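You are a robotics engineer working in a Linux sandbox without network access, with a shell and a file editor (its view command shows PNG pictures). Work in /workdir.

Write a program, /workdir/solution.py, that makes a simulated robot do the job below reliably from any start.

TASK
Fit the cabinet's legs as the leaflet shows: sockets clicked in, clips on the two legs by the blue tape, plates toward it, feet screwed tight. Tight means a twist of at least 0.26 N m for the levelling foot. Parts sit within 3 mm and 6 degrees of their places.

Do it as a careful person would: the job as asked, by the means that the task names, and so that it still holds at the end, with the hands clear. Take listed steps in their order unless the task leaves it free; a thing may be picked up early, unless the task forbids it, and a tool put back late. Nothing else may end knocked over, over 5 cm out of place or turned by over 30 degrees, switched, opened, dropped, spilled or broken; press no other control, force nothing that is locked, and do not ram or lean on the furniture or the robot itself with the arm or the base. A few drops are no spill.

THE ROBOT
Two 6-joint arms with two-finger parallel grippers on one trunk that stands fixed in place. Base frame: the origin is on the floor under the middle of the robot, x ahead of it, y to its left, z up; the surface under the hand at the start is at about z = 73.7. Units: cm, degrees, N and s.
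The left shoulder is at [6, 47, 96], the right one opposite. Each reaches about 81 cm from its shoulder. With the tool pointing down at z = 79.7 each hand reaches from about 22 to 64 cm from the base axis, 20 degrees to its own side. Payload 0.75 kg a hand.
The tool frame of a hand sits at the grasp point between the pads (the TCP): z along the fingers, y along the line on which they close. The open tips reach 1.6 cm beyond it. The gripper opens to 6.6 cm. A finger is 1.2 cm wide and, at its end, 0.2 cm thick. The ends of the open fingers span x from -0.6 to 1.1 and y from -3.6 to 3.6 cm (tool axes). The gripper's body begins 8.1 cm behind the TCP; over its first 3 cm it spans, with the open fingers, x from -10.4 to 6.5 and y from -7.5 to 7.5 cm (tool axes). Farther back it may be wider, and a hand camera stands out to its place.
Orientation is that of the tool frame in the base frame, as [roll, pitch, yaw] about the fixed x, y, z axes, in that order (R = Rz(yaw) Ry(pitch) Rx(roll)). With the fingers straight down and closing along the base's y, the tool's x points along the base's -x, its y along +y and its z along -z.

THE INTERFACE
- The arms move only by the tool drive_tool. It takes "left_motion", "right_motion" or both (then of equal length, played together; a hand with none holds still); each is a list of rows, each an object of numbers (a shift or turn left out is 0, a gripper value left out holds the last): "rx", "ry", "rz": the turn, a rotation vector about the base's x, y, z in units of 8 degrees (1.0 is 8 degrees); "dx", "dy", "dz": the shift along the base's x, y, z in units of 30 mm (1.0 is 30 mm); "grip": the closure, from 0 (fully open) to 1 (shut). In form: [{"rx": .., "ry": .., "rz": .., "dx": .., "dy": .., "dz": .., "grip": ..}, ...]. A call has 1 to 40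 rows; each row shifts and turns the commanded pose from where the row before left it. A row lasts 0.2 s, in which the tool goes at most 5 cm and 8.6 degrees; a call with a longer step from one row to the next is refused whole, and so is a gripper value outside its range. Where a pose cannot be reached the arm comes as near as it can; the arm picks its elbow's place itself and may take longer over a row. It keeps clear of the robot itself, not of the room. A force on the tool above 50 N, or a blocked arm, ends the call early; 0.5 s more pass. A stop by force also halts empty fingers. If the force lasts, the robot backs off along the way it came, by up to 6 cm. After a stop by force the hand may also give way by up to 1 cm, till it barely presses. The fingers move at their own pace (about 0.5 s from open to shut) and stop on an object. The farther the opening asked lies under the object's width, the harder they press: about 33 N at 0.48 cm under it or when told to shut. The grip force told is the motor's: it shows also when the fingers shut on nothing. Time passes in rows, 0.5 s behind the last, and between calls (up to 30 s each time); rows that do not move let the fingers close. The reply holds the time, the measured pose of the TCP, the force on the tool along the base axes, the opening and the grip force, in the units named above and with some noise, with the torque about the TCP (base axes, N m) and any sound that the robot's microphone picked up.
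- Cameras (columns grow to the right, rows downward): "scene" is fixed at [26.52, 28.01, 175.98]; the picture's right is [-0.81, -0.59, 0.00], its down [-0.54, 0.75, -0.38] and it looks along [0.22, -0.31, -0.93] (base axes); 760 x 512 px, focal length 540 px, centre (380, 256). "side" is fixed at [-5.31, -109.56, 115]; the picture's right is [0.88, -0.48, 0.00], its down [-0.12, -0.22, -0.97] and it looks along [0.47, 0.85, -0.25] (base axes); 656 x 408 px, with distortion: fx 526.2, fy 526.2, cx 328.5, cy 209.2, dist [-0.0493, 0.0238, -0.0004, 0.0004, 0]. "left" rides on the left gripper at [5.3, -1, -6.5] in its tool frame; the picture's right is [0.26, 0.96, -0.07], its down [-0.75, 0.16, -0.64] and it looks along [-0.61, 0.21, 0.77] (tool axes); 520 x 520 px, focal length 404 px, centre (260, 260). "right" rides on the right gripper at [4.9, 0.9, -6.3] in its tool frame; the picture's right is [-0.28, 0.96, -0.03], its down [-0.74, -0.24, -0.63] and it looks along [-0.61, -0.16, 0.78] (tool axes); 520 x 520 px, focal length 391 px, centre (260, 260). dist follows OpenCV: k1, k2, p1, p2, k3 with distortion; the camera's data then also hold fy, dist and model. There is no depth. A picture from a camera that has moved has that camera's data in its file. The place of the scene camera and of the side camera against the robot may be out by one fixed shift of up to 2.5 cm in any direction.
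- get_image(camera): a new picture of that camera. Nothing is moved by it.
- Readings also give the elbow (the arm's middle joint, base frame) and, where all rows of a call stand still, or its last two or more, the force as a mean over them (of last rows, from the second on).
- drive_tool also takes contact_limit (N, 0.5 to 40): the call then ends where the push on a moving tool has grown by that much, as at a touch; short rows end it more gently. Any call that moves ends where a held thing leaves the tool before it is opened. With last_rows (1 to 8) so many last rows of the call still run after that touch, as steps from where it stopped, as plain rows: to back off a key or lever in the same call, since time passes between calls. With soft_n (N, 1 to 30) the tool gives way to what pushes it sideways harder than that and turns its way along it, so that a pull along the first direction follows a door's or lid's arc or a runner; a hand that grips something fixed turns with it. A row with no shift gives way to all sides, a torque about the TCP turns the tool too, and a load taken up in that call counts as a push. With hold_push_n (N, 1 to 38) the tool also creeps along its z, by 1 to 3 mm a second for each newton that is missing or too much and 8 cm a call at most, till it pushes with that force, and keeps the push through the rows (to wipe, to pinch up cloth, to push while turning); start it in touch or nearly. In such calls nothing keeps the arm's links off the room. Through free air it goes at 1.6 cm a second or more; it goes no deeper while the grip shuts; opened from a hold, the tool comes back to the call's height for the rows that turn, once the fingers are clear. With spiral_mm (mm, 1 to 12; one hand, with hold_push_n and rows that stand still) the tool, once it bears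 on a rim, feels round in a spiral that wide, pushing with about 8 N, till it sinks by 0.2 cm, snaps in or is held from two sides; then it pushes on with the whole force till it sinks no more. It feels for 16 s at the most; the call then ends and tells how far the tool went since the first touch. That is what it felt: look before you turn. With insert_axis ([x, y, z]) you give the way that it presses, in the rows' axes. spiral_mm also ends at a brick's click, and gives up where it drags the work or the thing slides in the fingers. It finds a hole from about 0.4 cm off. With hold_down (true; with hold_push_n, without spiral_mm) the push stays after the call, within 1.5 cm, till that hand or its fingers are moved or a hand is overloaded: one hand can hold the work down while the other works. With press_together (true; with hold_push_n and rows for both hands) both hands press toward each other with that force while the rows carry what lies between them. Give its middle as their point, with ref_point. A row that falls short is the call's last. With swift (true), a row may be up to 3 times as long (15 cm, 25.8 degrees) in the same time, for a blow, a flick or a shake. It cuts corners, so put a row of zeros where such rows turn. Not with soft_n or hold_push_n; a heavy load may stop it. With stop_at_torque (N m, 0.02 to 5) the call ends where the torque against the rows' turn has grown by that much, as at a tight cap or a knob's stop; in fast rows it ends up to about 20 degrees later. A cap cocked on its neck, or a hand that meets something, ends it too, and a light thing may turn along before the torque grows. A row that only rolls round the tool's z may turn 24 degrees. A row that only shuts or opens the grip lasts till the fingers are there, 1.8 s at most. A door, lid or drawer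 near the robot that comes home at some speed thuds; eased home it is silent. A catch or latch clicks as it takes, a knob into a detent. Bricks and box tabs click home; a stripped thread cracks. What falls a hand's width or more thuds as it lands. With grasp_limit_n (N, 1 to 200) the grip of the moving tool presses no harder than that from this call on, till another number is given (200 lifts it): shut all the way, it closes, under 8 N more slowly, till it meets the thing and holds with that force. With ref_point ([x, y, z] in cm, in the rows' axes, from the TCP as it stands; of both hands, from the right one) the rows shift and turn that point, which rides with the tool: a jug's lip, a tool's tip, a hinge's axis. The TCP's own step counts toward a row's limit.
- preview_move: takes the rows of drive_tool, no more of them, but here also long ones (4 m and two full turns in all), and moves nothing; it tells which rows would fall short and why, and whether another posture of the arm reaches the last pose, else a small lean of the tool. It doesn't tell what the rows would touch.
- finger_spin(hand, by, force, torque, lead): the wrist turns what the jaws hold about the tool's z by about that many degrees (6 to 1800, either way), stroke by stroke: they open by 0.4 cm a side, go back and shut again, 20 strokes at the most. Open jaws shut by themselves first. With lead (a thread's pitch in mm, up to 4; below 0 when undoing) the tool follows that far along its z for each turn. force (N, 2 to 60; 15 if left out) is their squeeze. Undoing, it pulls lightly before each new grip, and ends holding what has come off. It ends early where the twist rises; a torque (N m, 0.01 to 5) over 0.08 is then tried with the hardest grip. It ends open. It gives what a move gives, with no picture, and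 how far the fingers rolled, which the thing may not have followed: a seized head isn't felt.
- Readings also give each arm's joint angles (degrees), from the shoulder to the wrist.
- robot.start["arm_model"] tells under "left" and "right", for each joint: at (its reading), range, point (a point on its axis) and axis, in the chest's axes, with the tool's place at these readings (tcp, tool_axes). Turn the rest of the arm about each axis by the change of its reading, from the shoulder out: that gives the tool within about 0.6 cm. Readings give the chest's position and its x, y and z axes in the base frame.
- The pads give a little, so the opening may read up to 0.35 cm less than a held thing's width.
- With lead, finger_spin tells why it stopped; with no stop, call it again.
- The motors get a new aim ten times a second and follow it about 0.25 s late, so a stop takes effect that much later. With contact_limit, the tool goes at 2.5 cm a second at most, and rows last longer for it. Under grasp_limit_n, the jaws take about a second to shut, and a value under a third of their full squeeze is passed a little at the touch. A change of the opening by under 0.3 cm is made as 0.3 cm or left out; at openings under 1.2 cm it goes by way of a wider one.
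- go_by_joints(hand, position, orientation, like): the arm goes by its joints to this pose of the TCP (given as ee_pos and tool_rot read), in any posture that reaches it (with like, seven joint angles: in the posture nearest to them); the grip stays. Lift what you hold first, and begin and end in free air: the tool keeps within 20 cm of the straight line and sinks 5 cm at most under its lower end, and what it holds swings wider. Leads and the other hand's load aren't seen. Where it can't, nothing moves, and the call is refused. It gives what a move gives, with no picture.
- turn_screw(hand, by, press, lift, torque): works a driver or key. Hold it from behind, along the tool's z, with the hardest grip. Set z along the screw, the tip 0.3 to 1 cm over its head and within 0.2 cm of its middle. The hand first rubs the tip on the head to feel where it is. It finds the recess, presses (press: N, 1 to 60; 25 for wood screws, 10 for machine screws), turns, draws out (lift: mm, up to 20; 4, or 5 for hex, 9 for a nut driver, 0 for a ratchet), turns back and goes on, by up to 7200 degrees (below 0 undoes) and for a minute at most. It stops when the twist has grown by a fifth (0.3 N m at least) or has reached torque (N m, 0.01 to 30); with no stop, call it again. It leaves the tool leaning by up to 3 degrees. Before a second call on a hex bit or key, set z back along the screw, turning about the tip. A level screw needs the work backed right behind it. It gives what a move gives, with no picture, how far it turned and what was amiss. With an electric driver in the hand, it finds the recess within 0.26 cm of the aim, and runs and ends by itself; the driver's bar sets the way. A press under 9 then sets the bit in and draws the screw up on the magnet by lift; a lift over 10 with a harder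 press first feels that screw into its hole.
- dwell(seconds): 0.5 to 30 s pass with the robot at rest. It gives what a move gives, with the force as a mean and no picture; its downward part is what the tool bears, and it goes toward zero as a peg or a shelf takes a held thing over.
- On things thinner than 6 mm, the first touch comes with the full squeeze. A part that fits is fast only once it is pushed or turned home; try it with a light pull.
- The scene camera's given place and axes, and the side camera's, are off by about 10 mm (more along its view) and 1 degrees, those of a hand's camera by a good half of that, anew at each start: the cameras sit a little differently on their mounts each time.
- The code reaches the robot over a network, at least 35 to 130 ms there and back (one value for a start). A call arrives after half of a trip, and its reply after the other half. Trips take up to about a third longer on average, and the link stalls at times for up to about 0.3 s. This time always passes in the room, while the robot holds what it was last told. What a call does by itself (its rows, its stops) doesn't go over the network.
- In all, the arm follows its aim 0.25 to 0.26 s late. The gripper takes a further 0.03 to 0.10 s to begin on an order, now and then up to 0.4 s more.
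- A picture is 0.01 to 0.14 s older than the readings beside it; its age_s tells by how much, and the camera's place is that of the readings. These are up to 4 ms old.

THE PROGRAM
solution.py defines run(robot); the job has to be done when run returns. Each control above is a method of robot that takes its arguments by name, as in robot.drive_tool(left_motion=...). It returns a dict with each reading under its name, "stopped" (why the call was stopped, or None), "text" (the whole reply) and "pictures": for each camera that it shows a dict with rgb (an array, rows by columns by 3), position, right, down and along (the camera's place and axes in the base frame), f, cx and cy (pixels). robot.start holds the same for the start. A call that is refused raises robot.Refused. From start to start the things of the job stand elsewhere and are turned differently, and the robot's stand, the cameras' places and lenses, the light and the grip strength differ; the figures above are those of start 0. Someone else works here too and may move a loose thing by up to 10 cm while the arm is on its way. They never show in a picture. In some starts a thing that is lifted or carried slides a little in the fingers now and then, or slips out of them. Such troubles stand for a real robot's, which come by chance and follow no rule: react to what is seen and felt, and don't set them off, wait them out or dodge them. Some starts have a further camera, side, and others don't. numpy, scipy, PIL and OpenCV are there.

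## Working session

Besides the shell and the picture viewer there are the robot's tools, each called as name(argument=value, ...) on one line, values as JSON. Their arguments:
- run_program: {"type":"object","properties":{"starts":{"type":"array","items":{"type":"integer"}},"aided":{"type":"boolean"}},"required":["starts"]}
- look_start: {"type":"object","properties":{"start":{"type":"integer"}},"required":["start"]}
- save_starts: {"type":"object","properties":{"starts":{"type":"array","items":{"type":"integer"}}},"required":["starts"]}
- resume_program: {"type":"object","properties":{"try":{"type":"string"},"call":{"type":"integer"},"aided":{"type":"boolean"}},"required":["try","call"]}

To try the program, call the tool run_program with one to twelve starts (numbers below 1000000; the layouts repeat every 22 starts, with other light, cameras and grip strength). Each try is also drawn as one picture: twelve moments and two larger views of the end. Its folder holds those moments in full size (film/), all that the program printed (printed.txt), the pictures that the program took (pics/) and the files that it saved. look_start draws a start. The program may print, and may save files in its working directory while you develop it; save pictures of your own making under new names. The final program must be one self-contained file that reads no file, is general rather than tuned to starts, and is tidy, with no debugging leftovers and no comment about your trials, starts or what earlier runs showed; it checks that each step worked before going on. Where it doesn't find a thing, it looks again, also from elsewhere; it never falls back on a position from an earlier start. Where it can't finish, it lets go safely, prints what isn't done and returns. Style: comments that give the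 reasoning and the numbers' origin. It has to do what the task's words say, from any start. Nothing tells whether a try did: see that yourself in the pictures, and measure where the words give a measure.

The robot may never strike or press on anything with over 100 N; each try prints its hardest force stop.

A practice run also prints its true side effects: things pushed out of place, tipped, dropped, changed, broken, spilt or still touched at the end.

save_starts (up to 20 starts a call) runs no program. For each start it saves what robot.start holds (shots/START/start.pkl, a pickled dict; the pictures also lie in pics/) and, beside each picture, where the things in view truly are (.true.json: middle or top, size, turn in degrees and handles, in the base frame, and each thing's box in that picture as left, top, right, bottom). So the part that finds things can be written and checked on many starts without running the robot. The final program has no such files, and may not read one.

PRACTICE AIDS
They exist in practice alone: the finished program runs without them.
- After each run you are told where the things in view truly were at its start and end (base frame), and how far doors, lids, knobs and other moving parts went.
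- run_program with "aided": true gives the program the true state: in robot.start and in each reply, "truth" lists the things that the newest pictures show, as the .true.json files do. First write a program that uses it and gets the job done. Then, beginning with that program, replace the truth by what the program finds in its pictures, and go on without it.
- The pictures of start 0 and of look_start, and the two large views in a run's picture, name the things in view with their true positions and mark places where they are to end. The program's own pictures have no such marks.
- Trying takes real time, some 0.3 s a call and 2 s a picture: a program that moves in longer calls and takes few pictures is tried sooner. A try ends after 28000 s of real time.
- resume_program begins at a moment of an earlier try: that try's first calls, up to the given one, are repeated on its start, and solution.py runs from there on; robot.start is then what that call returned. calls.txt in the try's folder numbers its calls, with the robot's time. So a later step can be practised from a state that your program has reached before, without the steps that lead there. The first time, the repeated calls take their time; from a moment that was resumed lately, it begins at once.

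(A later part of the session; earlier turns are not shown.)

```bash
cd /workdir && cat src/70_handling.py
```

```text
# ---------------------------------------------------------------------------
# Handling the parts
# ---------------------------------------------------------------------------

# Heights on each kind: where the pads should bear, and how low the fingertips may come
# (clear of the socket's flange, and of what the clip and the foot lie on).
GRIPS = {"socket": (1.75, 0.75), "leg": (4.0, 2.5), "clip": (1.05, 0.35), "foot": (0.95, 0.3)}
LEEWAY = 2.0  # how much wider than a part the fingers open
# The push (N) that tries whether a part has found its hole, and how far it then sinks at least;
# on the rim it reads 0.25 at most. The socket's pegs are tight, and the foot soon meets its thread.
ENTRY = {"socket": (16.0, 0.35), "leg": (9.0, 0.38), "clip": (8.0, 0.35), "foot": (7.0, 0.2)}
LEANS = np.arange(0.0, 46.0, 4.0)
AZIMUTHS = np.arange(-180.0, 180.0, 10.0)
ATTITUDES = np.array([frame(axes=leaning(azimuth, lean)) for lean in LEANS for azimuth in AZIMUTHS])


def grasps(thing, attitudes=ATTITUDES):
    """Tool poses that hold an upright part. The fingers always close level, so a lean doesn't tip it."""
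    bearing, lowest = np.array(GRIPS[thing.kind]) * thing.shape.scale
    poses, fingers = attitudes.copy(), attitudes[..., :3, 2]
    beyond = (bearing - lowest - 0.6 * norm(fingers[..., :2], axis=-1)) / -fingers[..., 2]
    poses[..., :3, 3] = carry(thing.pose, UP * bearing) + fingers * (beyond - FINGER_REACH)[..., None]
    return poses


def righting_grasps(part):
    """Tool poses that hold a fallen part by its widest round, closing along the line that it is tilted about;
    and with each, the part's pose in the tool's frame."""
    bearing = part.bodies[0].mean(axis=0)
    height = bearing[2] - np.vstack(part.bodies)[:, 2].min() - 0.35  # the fingertips stay off what it lies on
    spins, tools, loads = range(0, 360, 30 if tilt_of(part.pose) > 165 else 360), [], []
    for spin, side, lean in itertools.product(spins, (-90, 90), range(-48, 49, 4)):
        pose = spun(part.pose, heading(part.pose[2]) - 90 + spin)
        axes = leaning(yaw_of(pose) + side, lean)
        beyond = min((height - 0.6 * norm(axes[:2, 2])) / -axes[2, 2], 0.8)
        tools.append(frame(bearing + axes[:, 2] * (beyond - FINGER_REACH), axes))
        loads.append(inv(tools[-1]) @ pose)
    return np.array(tools), loads


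def alike(thing):
    """The poses in which the part would sit just the same."""
    return np.array([spun(thing.pose, turn) for turn in range(0, 360, thing.shape.period or 15)])


class Hands(Bench):
    # Planning

    def grasp_costs(self, arm, part, goal=None):
        """All grasps of the part, and their strain at the pick and, if there is one, at the goal."""
        poses = grasps(part)
        lift = frame(UP * 2.5)  # the way out of a hole or into one must be in reach, too
        costs = arm.strain(lift @ poses)
        if part.kind == "clip":  # the fingers must miss the plate's corners, which a lean brings nearer
            skew = np.abs(poses[:, :3, 1] @ part.pose[:3, 1])
            costs += np.where(skew + 0.4 * norm(poses[:, :2, 2], axis=1) < 0.42, 3 * skew ** 2, np.inf)
        if part.kind == "leg":  # the tenon has to show: inside the picture, and not behind the leg's own rim
            cameras = poses @ arm.mount
            rays = unit(carry(part.pose, -UP * part.shape.stem) - cameras[:, :3, 3])
            above = np.degrees(np.arcsin(arm.upper_ray[1]) - np.arcsin((rays * cameras[:, :3, 1]).sum(axis=1)))
            aslant = np.degrees(np.arccos(-rays[:, 2]))
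            costs += (np.maximum(above + 8, 0) + 0.4 * np.maximum(28 - aslant, 0)) * (0.1 if goal is None else 1.0)
        if goal is not None:
            lift = frame(UP * (self.way_in(part.kind) + 0.5))
            costs += 1.5 * arm.strain((lift @ alike(goal) @ inv(part.pose))[:, None] @ poses).min(axis=0)
        return poses, costs

    def easiest(self, part, poses, costs, places):
        """(cost, index) of the best tool pose that has room for holding the part at its place."""
        best = np.inf, 0
        for i in np.argsort(costs):
            if costs[i] >= best[0]:
                break
            room = self.room(poses[i], part.shape.waist + LEEWAY, places[i])
            if room > 0.1:
                best = min(best, (costs[i] + 4 * max(1.0 - room, 0), i))
        return best

    def best_grasp(self, arm, part, goal=None, later=0.0):
        """(cost, tool pose) of the easiest grasp, with its later costs; the cost is infinite if there is none."""
        poses, costs = self.grasp_costs(arm, part, goal)
        cost, i = self.easiest(part, poses, costs + later, [part.place] * len(poses))
        return cost, poses[i]

    def way_in(self, kind):
        """How far a part sinks from its first touch to its seat."""
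        return self.shapes["leg"].height if kind == "clip" else self.shapes[kind].stem

    def tool_for(self, arm, goal):
        """The easiest tool pose that brings the load to the goal, or to a pose that is as good."""
        poses = alike(goal) @ inv(arm.load.pose)
        costs = arm.strain(frame(UP * 0.5) @ poses, 140, spare=0)
        if np.isinf(costs.min()):
            raise Trouble(f"the {goal.kind} can't be brought there as it is held")
        return poses[costs.argmin()]

    # Picking and setting down

    def close_look(self, arm, part, grasp):
        """Looks at a loose part from just over its grasp; if it isn't there, from higher up."""
        for distance, radius, least in ((12.5, 1.5, 0.55), (30.0, 13.0, 0.8)):
            seen = self.sight(self.look_at(arm, part, grasp[:3, :3], distance), part, radius, least)
            if seen:
                if norm(seen.middle - part.middle) > 2 and part.sunk and seen.sunk:
                    break  # its block may have been moved, with all the others in it
                if part.kind == "socket" and not seen.fallen:
                    seen.pose = spun(seen.pose, quarter_turns(seen, part))
                log("  look", distance, seen.place - part.place, seen)  #DEV
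                return seen if radius < 2 else self.settled(seen)
        self.loose.remove(part)
        raise Trouble(f"the {part.kind} isn't where it was")

    def take_hold(self, arm, part, grasp):
        """From above the part: down round it, and shut."""
        above = raised(grasp, part.shape.height - GRIPS[part.kind][1] * self.scale + 0.8)
        arm.move(raised(above, max(arm.tool[2, 3] - above[2, 3], 0)), above, pace=2.5, grip=part.shape.waist + LEEWAY)
        arm.settle(above, 0.15, tries=3)
        arm.move(grasp, pace=1.0)
        if not arm.settle(grasp, 0.07, tries=4):
            arm.settle(grasp, 0.2, tries=3)
        log("  round", arm, grasp)  #DEV
        if norm(arm.tool[:3, 3] - grasp[:3, 3]) > 0.5:
            raise Trouble(f"the fingers don't get round the {part.kind}")
        self.shut_on(arm, part)

    def shut_on(self, arm, part):
        arm.set_grip(0)
        if not self.holds(arm, part):
            trouble = Missing if arm.gap < part.shape.waist else Trouble
            arm.set_grip(OPENING)
            raise trouble(f"the fingers missed the {part.kind}")

    @staticmethod
    def holds(arm, part):
        width = 2 * part.shape.radius if part.fallen else part.shape.waist
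        return -0.55 < arm.gap - width < 0.25  # the pads give by up to 0.35

    def pick(self, arm, part, goal=None, later=0.0):
        for _ in range(4):
            part = self.stand_up(part)
            cost, grasp = self.best_grasp(arm, part, goal, later)
            if np.isinf(cost):
                break
            seen = self.close_look(arm, part, grasp)
            near = norm(seen.place - part.place) < 2 and not seen.fallen
            turn = abs(wrap(yaw_of(seen.pose) - yaw_of(part.pose))) if part.kind == "clip" else 0
            part.pose, part.sunk = seen.pose, seen.sunk
            grasp = grasps(part, grasp)
            if near and turn < 8 and arm.slack(raised(grasp, 2.5)) > 0:
                self.take_hold(arm, part, grasp)
                pose = inv(arm.tool) @ part.pose
                pose[1, 3] -= carry(pose, UP * GRIPS[part.kind][0] * self.scale)[1]  # the fingers centre it
                self.lift(arm, part, pose)
                return
        raise Trouble(f"the {arm.side} hand can't get at the {part.kind}")

    def lift(self, arm, part, pose):
        """Lifts the part that the fingers have shut on, and that has this pose in the tool's frame."""
        self.loose.remove(part)
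        arm.load = Thing(part.shape, pose, sunk=False)
        arm.relax()
        arm.move(raised(arm.tool, 2.5), pace=0.6)
        self.check_load(arm)

    @staticmethod
    def let_go(arm):
        arm.relax()
        here, arm.load = arm.tool, None
        arm.set_grip(arm.gap + LEEWAY - 0.3)
        arm.move(raised(here, 3.0), arm.eased(raised(here, 6.0)), pace=1.5)

    def stands(self, kind, taker, goal=None, tilts=()):
        """The poses in which a part can be stood on the panel, or laid at these tilts, and their costs to the taker."""
        poses, costs = [], []
        for x, y in itertools.product((-7.5, -5, -2.5, 0, 2.5, 5, 7.5), (-10, -7, -3, 0, 3, 7)):
            place = carry(self.panel.pose, np.array([x, y, 0]) * self.scale)
            part = self.standing(kind, place, yaw_of(self.panel.pose))
            if near_any(part, self.parts(), 8):
                continue
            for turn in range(0, 360, 15):
                poses.append(spun(part.pose, turn))
                if turn < (part.shape.period or 1):
                    # Nearer the front, a part that topples may fall off the table.
                    costs.append(self.best_grasp(taker, part.at(poses[-1]), goal)[0] + 0.5 * (y < -5))
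                else:
                    costs.append(costs[-(part.shape.period or 15) // 15])
            # Laid down, it costs more than any strain; least where the next go is easiest,
            # which is in the panel's middle, with its top pointing just past the shoulder.
            for tilt, turn in itertools.product(tilts, range(-180, 180, 15)):
                poses.append(self.standing(kind, place, taker.outward(place) - 90 + turn, tilt).pose)
                costs.append(15 + tilt / 3 + abs(abs(turn) - 30) / 10 + norm([x, y]) / 2)
        if not poses:
            raise Trouble(f"there is no place to stand the {kind}")
        return np.array(poses), np.array(costs)

    def best_stand(self, arm, load, stands):
        """(cost, tool pose) for setting this load down in the best of these poses."""
        tools = stands[0] @ inv(load.pose)
        costs = np.where(tools[:, 2, 2] < -0.6, arm.strain(frame(UP) @ tools), np.inf)  # a lean of 53 degrees at most
        cost, i = self.easiest(load, tools, costs + stands[1], stands[0][:, :3, 3])
        return cost, tools[i]

    def set_down(self, arm, stands):
        cost, tool = self.best_stand(arm, arm.load, stands)
        if np.isinf(cost):
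            raise Trouble(f"there is no place to stand the {arm.load.kind}")
        part = arm.load.at(tool @ arm.load.pose)
        if part.fallen:
            self.travel(arm, raised(tool, 3.0))
        else:  # on its narrow stem it has to be set plumb
            self.look_with_load(arm, tool, part.place - UP * part.shape.stem)
            axis = tool[:3, :3] @ arm.load.pose[:3, 2]
            axes = rot(np.degrees(np.cross(axis, UP))) @ tool[:3, :3]
            tool = frame(part.place - axes @ arm.load.place, axes)
        arm.move(raised(tool, 2.0), raised(tool, 0.4), pace=2.0)
        arm.settle(raised(tool, 0.4), 0.1, tries=3)
        arm.move(raised(tool, -0.1), pace=0.2)
        arm.push(raised(tool, -0.1), 2.0)
        log("  down", arm, tool)  #DEV
        self.loose.append(self.settled(part.at(arm.tool @ arm.load.pose)))
        self.let_go(arm)
        return self.loose[-1]

    def stand_up(self, part):
        """Stands a fallen part on the panel. The hand takes it leaning one way and sets it down leaning the other,
        which rights it by up to 100 degrees; so it may take several goes."""
        for _ in range(7):
            if not part.fallen:
                return part
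            tilts = [tilt for tilt in RESTS[part.kind] if 0 < tilt < tilt_of(part.pose) + 14]
            (poses, loads), offers = righting_grasps(part), []
            for arm in self.arms:
                stands, costs = self.stands(part.kind, arm, tilts=tilts), arm.strain(frame(UP * 2.5) @ poses)
                for i in np.flatnonzero(np.isfinite(costs)):
                    costs[i] += self.best_stand(arm, part.at(loads[i]), stands)[0]
                offers.append((*self.easiest(part, poses, costs, [part.place] * len(poses)), arm, stands))
            cost, i, arm, stands = min(offers, key=lambda offer: offer[0])
            log("  righting", part, cost, arm.side)  #DEV
            if np.isinf(cost):
                break
            seen = self.close_look(arm, part, poses[i])
            turn = np.degrees(np.cross(part.pose[:3, 2], seen.pose[:3, 2]))[2]
            grasp = upright(seen.middle, turn) @ frame(-part.middle) @ poses[i]
            as_planned = norm(seen.middle - part.middle) < 2 and seen.pose[:3, 2] @ part.pose[:3, 2] > 0.98
            part.pose, part.sunk = seen.pose, seen.sunk
            if as_planned:
                self.travel(arm, raised(grasp, 6.0))
                self.take_hold(arm, part, grasp)
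                self.lift(arm, part, loads[i])
                part = self.set_down(arm, stands)
        raise Trouble(f"the fallen {part.kind} can't be stood up")

    def hand_over(self, giver, part, taker, goal):
        """Stands a part on the panel where, and turned so that, the taker can best bring it to the goal."""
        stands = self.stands(part.kind, taker, goal)
        # It has to be set down with the same lean as it is picked with.
        later = [self.best_stand(giver, part.at(inv(grasp) @ part.pose), stands)[0]
                 for grasp in grasps(part)[::len(AZIMUTHS)]]
        self.pick(giver, part, later=np.repeat(later, len(AZIMUTHS)))
        return self.set_down(giver, stands)

    # Fitting

    def aim_load(self, arm, corner):
        """The tool pose at which the load first touches its hole. Both are taken from one picture,
        so that what is left of the arm's errors drops out."""
        kind = arm.load.kind
        mouth = raised(self.seat(kind, corner), self.way_in(kind))
        goal = arm.load.at(self.panel.pose @ mouth)
        view, panel = self.look_with_load(arm, self.tool_for(arm, goal), goal.place - UP * goal.shape.stem)
        goal = upright(carry(panel, mouth[:3, 3]), yaw_of(panel))
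        if kind in ("clip", "foot"):  # a leg has some play in its socket
            leg = self.fitted[corner]["leg"].at(panel @ self.seat("leg", corner))
            others = [part for part in self.parts() if part.kind != "leg"]
            fit = Fit(view, leg, (0.05, 0.05, 0.03, 1.5, 1.5, 0.1), others=others)
            log("  leg top", fit, fit.thing.top - leg.top)  #DEV
            if fit.support > 0.6:
                goal = shifted(goal, fit.thing.top - leg.top)
        return self.tool_for(arm, arm.load.at(goal))

    @staticmethod
    def sunk_by(arm, touch):
        """How far the load has gone down since the tool had the pose of the first touch."""
        return (carry(touch, arm.load.place) - carry(arm.tool, arm.load.place))[2]

    @staticmethod
    def wiggle(arm, pose, radius, twist, force):
        """Bears down while the load goes once round a small circle and twists to and fro."""
        centre = carry(pose, arm.load.place)
        circle = [turned(shifted(pose, toward(angle) * radius), centre, twist * toward(2 * angle)[1])
                  for angle in range(0, 421, 30)]
        arm.play(arm.track(circle + [pose], force))

    def feel_in(self, arm, touch):
        """Sets the load on its hole and slides it in growing circles until it sinks. Tells whether it did.

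        It slides under 4 N: more would drag the loose panel or swing the part in the fingers."""
        force, depth = ENTRY[arm.load.kind]
        twist = 30 if arm.load.kind == "leg" else 12  # degrees for each cm of radius; a leg's turn is hard to see
        arm.move(raised(touch, 2.0), raised(touch, 0.35), pace=2.0)
        arm.settle(raised(touch, 0.35), 0.05, carry(arm.load.pose, -UP * arm.load.shape.stem))
        arm.move(raised(touch, -0.05), pace=0.2)
        log("  touch", arm, touch)  #DEV
        for radius in (0.0, 0.08, 0.16, 0.24, 0.32):
            if radius:
                self.wiggle(arm, raised(touch, -self.sunk_by(arm, touch)), radius, twist * radius, 3.5)
            arm.push(raised(touch, -self.sunk_by(arm, touch)), force)
            log("  circle", radius, arm, touch)  #DEV
            if self.sunk_by(arm, touch) > depth:
                return True
        return False

    def press_home(self, arm, touch, firmly=False):
        """Pushes the entered load down to its seat, a socket until it clicks. Tells whether it got there."""
        kind, way, force = arm.load.kind, self.way_in(arm.load.kind), 3.0
        # A part that binds would throw the soft arm sideways, so the aim is never far ahead of it.
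        while kind != "socket" and force < 16 and (before := self.sunk_by(arm, touch)) < way - 0.4:
            arm.move(raised(touch, -before - (0.5 if before < 3.5 else 0.8)), pace=0.5)
            if self.sunk_by(arm, touch) < before + 0.12:
                force += 1.5
                self.wiggle(arm, raised(touch, -before - 0.1), 0.1, 6.0 if kind == "clip" else 2.0, force)
            log("  down", force, arm, touch)  #DEV
        # The socket's snap takes up to 32 N, and the joints' friction reads as some newtons more.
        # Under that much, a hand that leans by over 15 degrees cocks the socket; so it leaves that to a new grasp.
        for force in range(18, 70 if firmly or tilt_of(touch) > 165 else 30, 5) if kind == "socket" else (4, 9):
            if self.clicked() or arm.reading("force")[2] > 41:
                break
            arm.push(frame(arm.tool[:3, 3] - UP * 0.05, touch[:3, :3]), force)
            log("  press", force, arm, raised(touch, -way), self.link.heard)  #DEV
        return self.clicked() if kind == "socket" else -0.3 < self.sunk_by(arm, touch) - way < 0.45

    def clicked(self):
        return any(sound in self.link.heard for sound in ("snap", "click"))

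    def check_seat(self, arm, kind, corner, axes):
        """Looks at a part on its corner, notes its pose, and returns how far it is off: x, y, z, tilt, turn."""
        view, seat = self.look_at(arm, self.stack(corner)[kind], axes), self.seat(kind, corner)
        panel = self.see_panel(view)
        part = self.fitted[corner].pop(kind)
        turns = {"foot": FLUTE_TURNS, "clip": range(-32, 33, 8)}.get(kind, [0])
        # Once let go, it may have dropped to its seat.
        poses = [panel @ spun(pose, turn) for pose in (part.pose, seat) for turn in turns]
        hidden = view.mask(view.cover + bodies_of(other for other in self.parts() if other.top[2] > poses[0][2, 3] + 1))
        poses += peaks(view, [part.at(pose) for pose in poses], grid(1.0, 0.1), 3.5, hidden, 1)
        fit = max((Fit(view, part.at(pose), (0.3, 0.3, 0.3, 1.5, 1.5, 6.0), reaches, self.parts())
                   for pose in poses for reaches in ((14, 8, 5, 3, 3), (5, 3, 3))), key=lambda fit: fit.closeness)
        log("  seat", fit, to_six(inv(panel @ seat) @ fit.pose), fit.thing)  #DEV
        if fit.support < 0.55:
            self.fitted[corner][kind] = part
            return np.full(5, np.inf)
        self.fitted[corner][kind] = part.at(inv(panel) @ fit.pose)
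        off = inv(panel @ seat) @ fit.pose
        return np.r_[off[:3, 3], tilt_of(off), wrap(yaw_of(off)) if kind == "clip" else 0]

    def insert(self, arm, corner):
        """Brings the load onto its corner; a foot only into the mouth of its thread."""
        kind = arm.load.kind
        for count in range(3):
            if count == 2 and kind == "socket":  # its pegs are hidden, and may lie the other way
                arm.load.pose = spun(arm.load.pose, 90)
            touch, home = self.aim_load(arm, corner), False
            self.link.heard = ""
            try:
                home = self.feel_in(arm, touch) and (kind == "foot" or self.press_home(arm, touch))
            finally:
                # A part that is well in stays there, whatever has happened: it would pull up what it is in.
                if home or self.sunk_by(arm, touch) > 0.55:
                    self.leave_load(arm, corner)
            if not arm.load:
                return
            arm.relax()
            arm.move(raised(touch, 1.5), pace=0.3)
        raise Trouble(f"the {kind} doesn't go in")

    def leave_load(self, arm, corner):
        """Notes that the load is now on the corner, and that the panel has gone along with it."""
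        pose, kind, arm.load = arm.tool @ arm.load.pose, arm.load.kind, None
        off = (pose - self.panel.pose @ self.seat(kind, corner))[:3, 3]
        self.note_panel(shifted(self.panel.pose, off))
        # If it seems lower than its seat, the fingers have slid down on it.
        self.fitted[corner][kind] = Thing(self.shapes[kind], inv(self.panel.pose) @ raised(pose, max(-off[2], 0)))
```

```bash
cd /workdir && cat src/80_job.py; cat exp/hooks.py; cat exp/drop2.py
```

```text
# ---------------------------------------------------------------------------
# The job
# ---------------------------------------------------------------------------

PITCH = 0.3  # of the foot's thread, cm a turn
# The twist read at the wrist when a foot counts as tight: the 0.26 N m asked for, the wrist's own
# friction (0.15 at most) and a margin.
TIGHT = 0.55
BARELY_TIGHT = 0.47  # which has to do if it is kept up, where the pads or the panel slip before that
# N, down on a foot that is nearly home; by its own weight alone, the panel may turn at 0.5 N m.
HOLD_DOWN = 12.0
PLUMB_REACH = 56.5  # from the shoulder, at which a plumb hand can still turn a foot
MOST_TURN = 24  # of the panel, which keeps this turn; a thing may end turned by 30 degrees
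NEAR_HOME = 4.3  # how near the panel is put back to where it lay; a thing may end 5 cm out of place
FRONT = ("front left", "front right")


class Job(Hands):
    def __init__(self, robot):
        super().__init__(robot)
        self.done, self.home = set(), None

    # Sliding the panel

    def stretch(self, poses):
        """How far the corners lie from their arms' shoulders at these panel poses, at the worst."""
        return np.max([norm((poses @ self.seat("socket", corner))[..., :2, 3] - self.arm_for(corner).shoulder[:2], axis=-1)
                       for corner in CORNERS], axis=0)

    def free_way(self, start, goal, margin):
        """Whether the panel can slide straight from start to goal without coming near anything."""
        rims = [along(slab(block.pose, *BOARDS[name][:2] * self.scale), 0.5)[0] for name, block in self.blocks.items()]
        rims += [body for part in self.loose if self.panel.outside(part.place) > 0 for body in part.bodies]
        points = np.vstack(rims + [np.zeros((1, 3))])
        gaps = [self.panel.at(between(start, goal, share)).outside(points).min() for share in np.linspace(0, 1, 9)]
        return min(gaps) > min(margin, gaps[0] - 0.2)

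    def effort(self, poses, start):
        """How far the panel's corners move between start and these poses, at the most."""
        corners = np.c_[slab(np.eye(4), *PANEL[:2] * self.scale), np.ones(4)].T
        return norm((poses - start) @ corners, axis=-2).max(axis=-1)

    def inside_edge(self, poses, points):
        """How far these points of the panel are on the table's side of its edge, at the least."""
        return np.min([(inv(self.edge) @ poses @ frame(point))[:, 0, 3] for point in points], axis=0)

    def near_pose(self):
        """Where the corners are best in reach. A place from which one straight push brings the panel
        home again is worth 3 cm of reach."""
        poses = np.array([shifted(turned(self.home, self.home[:3, 3], turn), shift)
                          for turn in range(-MOST_TURN, MOST_TURN + 1, 3) for shift in grid(24, 1.0)])
        # The front holes, where the pressing is done, stay over the table.
        poses = poses[self.inside_edge(poses, [self.seat("socket", corner)[:3, 3] for corner in FRONT]) > 0.5]
        costs = np.maximum(self.stretch(poses), PLUMB_REACH - 1) + 0.05 * self.effort(poses, self.panel.pose)
        least, best = self.stretch(self.panel.pose), self.panel.pose
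        for i in np.argsort(costs):
            aside, back = (inv(poses[i]) @ self.home)[:2, 3]
            cost = costs[i] + 3 * (abs(aside) > NEAR_HOME)
            if cost < least and self.free_way(self.panel.pose, poses[i], 1.1):
                if not self.free_way(poses[i], poses[i] @ frame([0, back - 1, 0]), 0.6):
                    cost = costs[i] + 3
                if cost < least:
                    least, best = cost, poses[i]
        log("slide", to_six(self.panel.pose), to_six(best), self.stretch(best))  #DEV
        return best

    def draw_near(self):
        """The back corners lie up to 76 cm from the shoulders, too far to work at; so both hands
        draw the panel in by its front sockets."""
        self.survey()
        goal, holds = self.near_pose(), []
        if self.stretch(self.panel.pose) < max(self.stretch(goal) + 1, PLUMB_REACH):
            return
        for arm, corner in zip(self.arms, FRONT):
            poses = grasps(self.stack(corner)["socket"])
            # Square to the panel, the two hands (15 cm wide, 25 cm apart) are clear of each other.
            skew = np.abs(poses[:, :3, 1] @ self.panel.pose[:3, 1])
            costs = arm.strain(poses) + arm.strain(goal @ inv(self.panel.pose) @ poses) + np.where(skew < 0.3, 0, np.inf)
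            if np.isinf(costs.min()):
                raise Trouble("the panel is out of reach")
            self.fly(arm, raised(poses[costs.argmin()], 6.0), OPENING)
            self.see_panel(self.view(arm))
            socket = self.stack(corner)["socket"]
            self.take_hold(arm, socket, grasps(socket, poses[costs.argmin()]))
            arm.relax()
            holds.append(inv(self.panel.pose) @ arm.tool)
        start, aim = self.panel.pose, goal
        for _ in range(3):  # the soft arms trail by a centimetre or two, so what is left is added on
            count = int(min(self.effort(aim, start) / 0.8 + 3, 40))
            way = [between(start, aim, share) for share in np.linspace(0, 1, count)]
            rows = [arm.rows(arm.track([pose @ hold for pose in way], 1.5)) for arm, hold in zip(self.arms, holds)]
            if self.link.call("drive_tool", left_motion=rows[0], right_motion=rows[1])["stopped"]:
                self.arms[0].command = self.arms[1].command = None
                raise Stopped("the panel doesn't slide")
            left, right = (arm.tool[:3, 3] for arm in self.arms)
            yaw = heading(right - left) - heading((holds[1] - holds[0])[:3, 3])
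            self.note_panel(upright((left + right - rot_z(yaw) @ (holds[0] + holds[1])[:3, 3]) / 2, yaw))
            log("  slid", to_six(inv(goal) @ self.panel.pose), *self.arms)  #DEV
            left_over = self.effort(self.panel.pose, goal)
            if left_over < 0.6:
                break
            start, aim = aim, between(aim, goal @ inv(self.panel.pose) @ aim, min(1, 2 / left_over))
        for arm in self.arms:
            arm.relax()
        for arm in self.arms:
            self.let_go(arm)

    def put_back(self):
        """Pushes the panel back by its edges. A pull on the legs would lever their sockets out."""
        self.survey()
        corners, lengths = slab(np.eye(4), *PANEL[:2] * self.scale), np.arange(0, 24, 0.5)
        for azimuth in (90, 0, 180) * 2:  # a block may be in the way of one push until another is made
            poses = np.array([self.panel.pose @ frame(toward(azimuth) * length) for length in lengths])
            costs = norm((poses - self.home)[:, :3, 3], axis=1)
            if azimuth == 90:
                costs += 2 * np.maximum(0.5 - self.inside_edge(poses, corners), 0)
            elif costs[0] < 4.9:  # a push from the side tends to turn the clips, so it is made only if needed
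                continue
            length = next(lengths[i] for i in np.argsort(costs) if self.free_way(poses[0], poses[i], 0.5))
            if length > (0.9 if costs[0] > 4.9 else 1.9) and self.shove(azimuth, length):
                self.survey()
        if norm(self.panel.place - self.home[:3, 3]) > 5:
            raise Trouble("the panel doesn't go all the way back")

    def shove(self, azimuth, length):
        """Pushes on the middle of an edge, if a hand gets there. With both open fingers bearing, it goes straight."""
        ahead, size = toward(azimuth), PANEL * self.scale
        edge = -ahead * (np.abs(ahead) @ size + 0.6) - UP * (size[2] - 0.3)  # a pushing hand rides 0.4 cm high

        def way(panel, first_lean, last_lean):
            return np.array([panel @ frame(edge + ahead * go, leaning(azimuth, lean)) @ frame(-UP * FINGER_REACH)
                             for go, lean in np.linspace((-0.8, first_lean), (length, last_lean), 6)])

        offers = [(np.inf, None, None)]
        for arm, leans in itertools.product(self.arms, itertools.product(range(-20, 41, 5), repeat=2)):
            poses = way(self.panel.pose, *leans)
            touching = [poses[0], shifted(poses[-1], -length * self.panel.pose[:3, :3] @ ahead)]
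            cost = arm.strain(poses).max() + abs(leans[1] - leans[0]) / 20
            if np.isfinite(cost):
                room = min(self.room(pose, OPENING, self.panel.place - 5 * UP) for pose in touching)
                offers.append((cost + 4 * max(1 - room, 0) if room > 0.25 else np.inf, arm, leans))
        cost, arm, leans = min(offers, key=lambda offer: offer[0])
        if np.isinf(cost):
            return False
        log("  shove", azimuth, length, arm.side, leans)  #DEV
        self.travel(arm, raised(way(self.panel.pose, *leans)[0], 8.0), OPENING)
        poses = way(self.see_panel(self.view(arm)), *leans)
        arm.move(poses[0], pace=1.5)
        arm.settle(poses[0], 0.1, tries=3)
        # It slides at about 5 N. Faster than 0.5 cm a second it chatters, which turns the clips.
        arm.play(arm.track(arm.path(poses[1:], 0.1), 3.0, self.panel.pose[:3, :3] @ ahead))
        log("  shoved", arm, poses[-1])  #DEV
        arm.relax()
        here = shifted(arm.tool, -self.panel.pose[:3, :3] @ ahead)
        arm.move(here, raised(here, 3.0), pace=1.0)
        self.note_panel(self.panel.pose @ frame(ahead * length))
        return True

    # Screwing

    @staticmethod
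    def swing(arm, pose, axis, sense):
        """How far the hand can carry on round a plumb axis from this pose. The wrist's stop is at 175 degrees."""
        angles = np.arange(0, 330, 4.0)
        twist = arm.wound(pose, axis) + sense * angles
        possible = np.isfinite(arm.strain(np.array([turned(pose, axis, sense * a) for a in angles]), 180))
        return angles[max(np.argmin(possible & (sense * twist < 160)) - 1, 0)]

    def best_stroke(self, arm, foot):
        """The grasp from which the longest stroke begins, and its length.

        Out of plumb reach, a leaning hand circles the foot."""
        best = None, 20
        for lean in (0, 10, 15, 20, 25, 30, 35):
            middle = raised(grasps(foot, frame(axes=leaning(arm.outward(foot.place), lean))), -0.3)
            half = min(self.swing(arm, middle, foot.place, sense) for sense in (1, -1))
            half = half if lean == 0 else min(half, 60)
            if 2 * half > best[1] + 8:
                best = turned(middle, foot.place, half), 2 * half
        if best[0] is None:
            raise Trouble("the foot is out of reach")
        return best

    def stroke(self, arm, foot, length, seat_level):
        """One clockwise stroke with the foot in the fingers. It ends early, and tells so, where the twist rises."""
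        start, lead, angles = arm.tool, PITCH * self.scale / 360, [3.0]
        while angles[-1] < length:
            # The stop comes 0.25 s late and the twist grows by 0.15 N m a degree, so the end is taken slowly.
            angles.append(angles[-1] + (7.5 if foot.place[2] - seat_level - angles[-1] * lead > 0.22 else 3.0))
        poses, met = [raised(turned(start, foot.place, -angle), -angle * lead) for angle in angles], False
        while poses and not met:
            near = foot.place[2] + (poses[:22][-1] - start)[2, 3] < seat_level + 0.22
            try:
                arm.play(arm.track(poses[:22], HOLD_DOWN if near else 3.0), stop_at_torque=0.2)
                poses, met = poses[22:], arm.twist > 0.3  # a rise in a call's last moment doesn't stop it
            except Stopped:
                met = True
        foot.pose = shifted(foot.pose, carry(arm.tool @ inv(start), foot.place) - foot.place)
        log("  stroke", (heading(start[:3, 1]) - heading(arm.tool[:3, 1]) + 10) % 360 - 10, foot.place - [0, 0, seat_level], arm, met)  #DEV
        return met

    def turn_back(self, arm, foot):
        """Opens, swings back round the foot to where a stroke begins, shuts, and tells its length."""
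        if arm.command is None:
            arm.set_grip(OPENING)
            arm.jump(arm.tool)
        else:
            arm.relax()
            arm.set_grip(OPENING)
        here, (start, length) = arm.tool, self.best_stroke(arm, foot)
        back = arm.wound(start, foot.place) - arm.wound(here, foot.place)
        way = [turned(between(here, turned(start, foot.place, -back), min(3 * share, 1)), foot.place, back * share)
               for share in np.linspace(0, 1, int(abs(back) / 16) + 3)]
        arm.play(arm.track(way + [start]), swift=True)
        arm.settle(start, 0.08, tries=3)
        self.shut_on(arm, foot)
        return length

    def twist_tight(self, arm, foot):
        """Turns on by single degrees, and tells whether the foot got tight."""
        start, twists, tight = arm.tool, [], False
        while not tight and len(twists) < 30 and self.holds(arm, foot):
            arm.play(arm.track([turned(start, foot.place, -len(twists) - 1)], HOLD_DOWN))
            twists.append(arm.twist)
            tight = twists[-1] >= TIGHT or np.sum(np.array(twists) >= BARELY_TIGHT) >= 5
        log("  twists", np.array(twists), arm, start)  #DEV
        # The twist has jammed the tenon in its socket; back in the middle of its play, the leg stands free.
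        here = arm.tool
        arm.play(arm.track([turned(here, foot.place, angle) for angle in (1.5, 3.0, 4.0)], 6.0))
        return tight

    def screw(self, arm, corner):
        """Screws down the foot that the fingers are shut on, stroke by stroke, until it is tight."""
        foot = self.stack(corner)["foot"]
        axis = carry(self.panel.pose, self.seat("foot", corner)[:3, 3])
        length = self.swing(arm, arm.tool, foot.place, -1)
        turns = (foot.place[2] - axis[2]) / (PITCH * self.scale) + 2  # it can't take more
        while turns > 0:
            turns -= length / 360
            met = self.stroke(arm, foot, length, axis[2])
            if not self.holds(arm, foot):
                break
            axis[:2] += 0.5 * (foot.place - axis)[:2]  # the panel may creep
            foot.pose = upright([*axis[:2], max(foot.place[2], axis[2] - 0.1)], 0)
            self.fitted[corner]["foot"] = foot.at(inv(self.panel.pose) @ foot.pose)
            length = self.turn_back(arm, foot)
            if met and self.twist_tight(arm, foot):
                return
        raise Trouble("the foot doesn't get tight")

    # The steps

    def fetch(self, kind, corner):
        """Gets a part of this kind into the hand that serves the corner."""
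        arm = self.arm_for(corner)
        goal = Thing(self.shapes[kind], self.panel.pose @ self.seat(kind, corner))
        parts = [self.stand_up(part) for part in [p for p in self.loose if p.kind == kind] or [self.search(kind)]]
        cost, part = min(((self.best_grasp(arm, part, goal)[0], part) for part in parts), key=lambda pair: pair[0])
        if cost > 9:  # as much as a lean of 35 degrees at both ends
            givers = [self.nearer_arm(part.place) for part in parts]
            offers = [(self.best_grasp(giver, part)[0], giver, part) for giver, part in zip(givers, parts)]
            # The awkward ones are handed over; that leaves the easy ones for the arm that fits them itself.
            cost, giver, part = min(offers, key=lambda offer: abs(offer[0] - 3.5))
            if np.isinf(cost):
                raise Trouble(f"no {kind} is within reach")
            part = self.hand_over(giver, part, arm, goal)
        self.pick(arm, part, goal)

    def sits(self, arm, kind, corner):
        """Looks whether a part sits as it should; if it can be, from where it would be taken hold of again."""
        cost, grasp = self.second_grasp(arm, kind, corner)
        axes = grasp[:3, :3] if np.isfinite(cost) else leaning(arm.outward(grasp[:3, 3]), 0)
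        x, y, z, tilt, turn = self.check_seat(arm, kind, corner, axes)
        if kind == "socket":
            return self.clicked()
        # The task allows 0.3 cm and 6 degrees. Sideways, a part that is down is held more closely than it is seen.
        return norm([x, y]) < 1.2 and z < 0.3 and tilt < 3.5 and abs(turn) < 3.5

    def second_grasp(self, arm, kind, corner):
        part = self.stack(corner)[kind]
        # Under a foot, which is wider, the fingers have to come in aslant.
        least = 32 if kind != "foot" and "foot" in self.fitted[corner] else 0
        later = np.repeat(np.where(LEANS < least, np.inf, 0), len(AZIMUTHS))
        return self.best_grasp(arm, part, part.at(self.panel.pose @ self.seat(kind, corner)), later)

    def straighten(self, arm, kind, corner):
        """Works a part that sits high, askew or turned down onto its seat."""
        part, (cost, grasp) = self.stack(corner)[kind], self.second_grasp(arm, kind, corner)
        if np.isinf(cost):
            raise Trouble(f"the {kind} is out of reach")
        self.travel(arm, raised(grasp, 6.0), OPENING)
        try:
            self.take_hold(arm, part, grasp)
        except Missing:
            del self.fitted[corner][kind]
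            raise
        arm.relax()
        seat = self.panel.pose @ self.seat(kind, corner)
        seat = upright([*part.place[:2], seat[2, 3]], yaw_of(seat if kind == "clip" else part.pose))
        arm.load, height = Thing(part.shape, inv(arm.tool) @ part.pose, sunk=False), part.place[2] - seat[2, 3]
        if kind != "foot" and height > self.way_in(kind) - 0.35:  # it only stands on its hole
            arm.move(raised(arm.tool, 2.5), pace=0.6)
            self.insert(arm, corner)
            return
        try:
            tool = raised(seat, height) @ inv(arm.load.pose)
            arm.move(tool, pace=0.2)
            self.wiggle(arm, tool, 0.1, 1.5, 4.0)
            if kind == "foot":  # if it is high because its socket has come up, this clicks that in again
                for force in (12, 22, 32):
                    arm.push(arm.tool, force)
                arm.relax()
            else:
                self.press_home(arm, raised(seat, self.way_in(kind)) @ inv(arm.load.pose), firmly=True)
        finally:
            self.leave_load(arm, corner)

    def fit(self, kind, corner):
        """Fits a part, or puts right the one that is there."""
        arm, self.link.heard = self.arm_for(corner), self.link.heard if kind == "socket" else ""
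        # That a foot is tight doesn't show, so it is always tried.
        right = kind in self.fitted[corner] and self.sits(arm, kind, corner) and kind != "foot"
        for _ in range(3):
            if right:
                break
            self.done.discard((kind, corner))
            if kind in self.fitted[corner]:
                self.straighten(arm, kind, corner)
            else:
                self.fetch(kind, corner)
                self.insert(arm, corner)
            if kind == "foot":
                self.screw(arm, corner)
            self.let_go(arm)
            right = self.sits(arm, kind, corner)
        if not right:
            raise Trouble(f"the {kind} doesn't sit right")
        self.fitted[corner][kind].pose = self.seat(kind, corner)
        self.done.add((kind, corner))

    def recover(self):
        """After any trouble: frees the hands, looks at everything anew, sets down what they hold,
        and stands up what they have lost."""
        lost = []
        for arm in self.arms:
            if arm.command is not None:
                arm.relax()
            if not arm.load:
                arm.set_grip(OPENING)
            arm.back_off()
            if arm.load and arm.empty:
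                lost.append((arm.load.kind, arm.tool[:3, 3]))
                arm.load = None
        if self.panel:
            self.survey()
        for arm in self.arms:
            if arm.load:
                self.set_down(arm, self.stands(arm.load.kind, arm, tilts=RESTS[arm.load.kind][1:]))
        for kind, place in lost:
            if self.missing(kind) > 0:
                self.stand_up(self.search(kind, place))

    def attempt(self, what, action, *arguments, tries=4):
        """Does a step, again after trouble. Tells whether it worked."""
        for count in range(tries):
            log("==", what, count)  #DEV
            try:
                if count or any(arm.load or arm.command is None for arm in self.arms):
                    self.recover()
                action(*arguments)
                return True
            except (Trouble, self.link.robot.Refused) as trouble:
                print(f"{what}: {trouble}")
        return False

    def work(self):
        for arm in self.arms:
            arm.jump(arm.tool)
        if self.attempt("calibrating", self.calibrate) and self.attempt("looking round", self.survey):
            self.home = self.panel.pose
            self.assemble()

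    def assemble(self):
        for kind, corner in PLAN:
            if (kind, corner) in self.done:  #DEV
                continue  #DEV
            if kind != "socket" and ("socket" if kind == "leg" else "leg", corner) not in self.done:
                continue
            if (kind, corner) == PLAN[2] and self.done >= set(PLAN[:2]):
                self.attempt("drawing the panel near", self.draw_near)
            self.attempt(f"{corner} {kind}", self.fit, kind, corner, tries=6)
        self.attempt("putting the panel back", self.put_back, tries=2)
        for corner in FRONT:  # the clips are loose on their legs, and may have turned since
            if ("clip", corner) in self.done:
                self.attempt(f"{corner} clip", self.fit, "clip", corner)


# The front sockets come first, as they are the handles for sliding the panel. Otherwise each
# step begins on the side where its parts lie, and at the back, so that the hand needn't reach over.
PLAN = ([("socket", corner) for corner in CORNERS]
        + [("leg", corner) for corner in ("back right", "front right", "back left", "front left")]
        + [("clip", corner) for corner in FRONT]
        + [("foot", corner) for corner in ("back right", "front right", "back left", "front left")])


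def run(robot):
    job = Job(robot)
    job.work()
    job.attempt("clearing the hands", job.park, tries=2)
    undone = [f"{corner} {kind}" for kind, corner in PLAN if (kind, corner) not in job.done]
    print("Not done: " + ", ".join(undone) if undone else "All legs are fitted.")


import pickle, time
np.set_printoptions(precision=2, suppress=True, linewidth=400)
DEV = dict(n=0, truth=None, link=None, view=None, t0=time.time())
KIND={'leg socket':'socket','cabinet leg':'leg','kick board clip':'clip','levelling foot':'foot','cabinet floor panel':'panel','leg block':'leg block','socket block':'socket block'}
def fmt(x):
    if isinstance(x, Fit):
        if DEV['view'] is not None and hasattr(x,'debug'): DEV['fits'].append(x.debug)
        return 'sup %.2f/%d' % (x.support, x.count)
    if isinstance(x, Arm):
        T=x.tool; DEV['tool']=T
        return '%s%s az %.0f ln %.0f sl %.1f Fz %.0f Tz %.2f gap %.2f' % (x.side[0], fmt(T[:3,3]), wrap(heading(T[:3,1])-90), 180-tilt_of(T), x.slack(T), x.reading('force')[2], x.reading('torque')[2], x.gap)
    if isinstance(x, Thing):
        s='%s%s y%.0f t%.1f' % (x.kind, fmt(x.place), yaw_of(x.pose), tilt_of(x.pose))
        c=[t for t in DEV['truth'] or [] if KIND.get(t['name'])==x.kind]
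        if c:
            mid=carry(x.pose,[0,-.42*x.shape.scale*(x.kind=='clip'),(x.shape.height-x.shape.stem)/2-(BOARDS[x.kind][2]/2*x.shape.scale if x.kind in BOARDS else 0)])
            t=min(c,key=lambda t:norm(t['centre']-mid)); s+=' (err%s y%.0f T%d)'%(fmt(mid-t['centre']),wrap(yaw_of(x.pose)-t['yaw'],x.shape.period or 1),t['tilt'])
        return s
    if isinstance(x, np.ndarray):
        if x.shape==(4,4): return 'off'+fmt(DEV['tool'][:3,3]-x[:3,3])+' goal az %.0f ln %.0f'%(wrap(heading(x[:3,1])-90),180-tilt_of(x))
        return '['+' '.join('%.2f'%v for v in x.ravel())+']'
    if isinstance(x, float): return '%.2f'%x
    return str(x)
LOG=open('log.txt','w')
def log(*a):
    LOG.write('%4.0f #%d c%d %s\n'%(DEV['link'].last['t'] if DEV['link'] else 0, DEV['n'], DEV.get('calls',0), ' '.join(fmt(x) for x in a))); LOG.flush()
def _flush():
    v=DEV['view']
    if v is not None: pickle.dump(dict(v,fits=DEV['fits']),open('p_%03d.pkl'%DEV['n'],'wb'))
def _picture(self, camera):
    _flush()
    r=self.robot.get_image(camera=camera); DEV['n']+=1; DEV['calls']=DEV.get('calls',0)+1; DEV['truth']=r.get('truth'); p=r['pictures'][camera]; job=DEV['job']
    d=dict(p); d['rgb']=cv2.imencode('.png',p['rgb'])[1]; a={a.side:a for a in job.arms}.get(camera)
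    d.update(cam=camera,truth=DEV['truth'],pose=a.tool@a.mount if a else job.scene_pose,tool=a and a.tool,gap=a and a.gap,load=a and a.load and (a.load.kind,a.load.pose),scale=job.panel and job.scale,
             things=job.panel and [(t.kind,t.pose,t.sunk) for t in job.boards+job.parts()])
    DEV['view']=d; DEV['fits']=[]
    return p
Link.picture=_picture
_call=Link.call
def _call2(self,control,**k):
    DEV['calls']=DEV.get('calls',0)+1; r=_call(self,control,**k)
    ex=[x for x in r['text'].split('\n') if not x.startswith(('left','right','chest','t:')) and 'snap' not in x and 'torque grew' not in x]
    if ex: log('  !!',ex)
    return r
Link.call=_call2
_init=Job.__init__
STATE=None
class _Proxy:
    def __init__(s,robot):
        s._r=robot; first=dict(STATE['start']); first['pictures']={k:dict(p,rgb=np.zeros(p['rgb'],np.uint8)) for k,p in first['pictures'].items()}; s.start=first
    def __getattr__(s,k): return getattr(s._r,k)
def _init2(self,robot):
    _init(self,_Proxy(robot) if STATE else robot); DEV['job']=self; DEV['link']=self.link
    if not STATE: return
    self.link.call('dwell',seconds=.5); self.shapes=make_shapes(STATE['scale']); self.scene_pose=STATE['scene_pose']
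    if 'values' in STATE:
        v=STATE['values']; Calibration(self.arms,np.eye(4),1).misses(v); self.home=upright(v[36:39],v[39]); x,y=STATE['edge']; self.edge=upright(toward(y)*x/toward(y)[0]+UP*(v[38]-1.8*v[40]),y)
    else:
        self.home,self.edge=STATE['home'],STATE['edge']
        for a,s in zip(self.arms,STATE['arms']): a.zero,a.base,a.mount,a.trim=s
    for kind,pose,sunk in STATE['things']:
        t=Thing(self.shapes[kind],pose,sunk)
        if kind=='panel': self.panel=t
        elif kind in BOARDS: self.blocks[kind]=t
        else:
            local=inv(self.panel.pose)@pose; c=[c for c in CORNERS if norm((local-self.seat(kind,c))[:2,3])<1.5]
            if c: self.fitted[c[0]][kind]=t.at(local)
            else: self.loose.append(t)
    self.done=STATE.get('done') or {(k,c) for c in CORNERS for k in self.fitted[c]}
    for a in self.arms: a.jump(a.tool)
    if Job.work is _work0: self.work=self.assemble
_work0=Job.work
_attempt=Job.attempt
def _attempt2(self,*a,**k):
    if self.edge is not None:
        s=dict(self.link.robot.start); s.pop('truth',0); s['pictures']={k:dict(p,rgb=np.shape(p['rgb'])) for k,p in s['pictures'].items()}
        pickle.dump(dict(start=s,scale=self.scale,scene_pose=self.scene_pose,done=self.done,home=getattr(self,'home',None),edge=self.edge,arms=[(a.zero,a.base,a.mount,a.trim) for a in self.arms],
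          things=[(t.kind,t.pose,t.sunk) for t in self.boards+self.parts()]),open('s_%d.pkl'%DEV.get('calls',0),'wb'))
    return _attempt(self,*a,**k)
Job.attempt=_attempt2
Job.__init__=_init2
_print=print
def print(*a): _print(*a); log('PRINT',*a); DEV['troubles']=DEV.get('troubles',0)+1; assert DEV['troubles']<=MAX_TROUBLES
MAX_TROUBLES=5
_run=run
def run(robot):
    try: _run(robot)
    except AssertionError: pass
    except Exception:
        import traceback; log(traceback.format_exc()); _print('CRASH')
    finally: _flush(); log('real',time.time()-DEV['t0'],'cpu',time.process_time())

MAX_TROUBLES=22
_fly=Job.fly; _drive=Arm.drive; DEV['carries']={}
def _fly2(self,arm,goal,grip=None):
    if arm.load and norm((goal-arm.tool)[:2,3])>18:
        k=arm.load.kind; n=DEV['carries'][k]=DEV['carries'].get(k,0)+1
        if n in {'socket':(2,5),'leg':(2,4),'clip':(2,),'foot':(1,3)}[k]:
            rng=np.random.default_rng(int(abs(goal[0,3])*1000)); DEV['drop']=rng.uniform(.55,.8)
    _fly(self,arm,goal,grip)
def _drive2(self,rows,**o):
    s=DEV.pop('drop',None)
    if s is None: return _drive(self,rows,**o)
    k=int(len(rows)*s); rows=[dict(r) for r in rows[:k+3]]; rows[k]['grip']=0.0
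    _drive(self,rows[:-20] ,**o) if len(rows)>40 else None
    _drive(self,rows[-20:] if len(rows)>40 else rows,**o); self.set_grip(0); self.command=None; self.link.call('dwell',seconds=2); self.link.picture('scene')
    job=DEV['job']; log('DROP',self.load.kind,self,[(t['centre'],t['tilt']) for t in DEV['truth'] if KIND.get(t['name'])==self.load.kind and not any(p.kind==self.load.kind and norm((p.place-t['centre'])[:2])<2.5 for p in job.parts())])
    raise Stopped('test drop')
Job.fly=_fly2; Arm.drive=_drive2
Job.screw=lambda self,arm,corner:None
_sits=Job.sits
Job.sits=lambda self,arm,kind,corner: kind=='foot' or _sits(self,arm,kind,corner)
```

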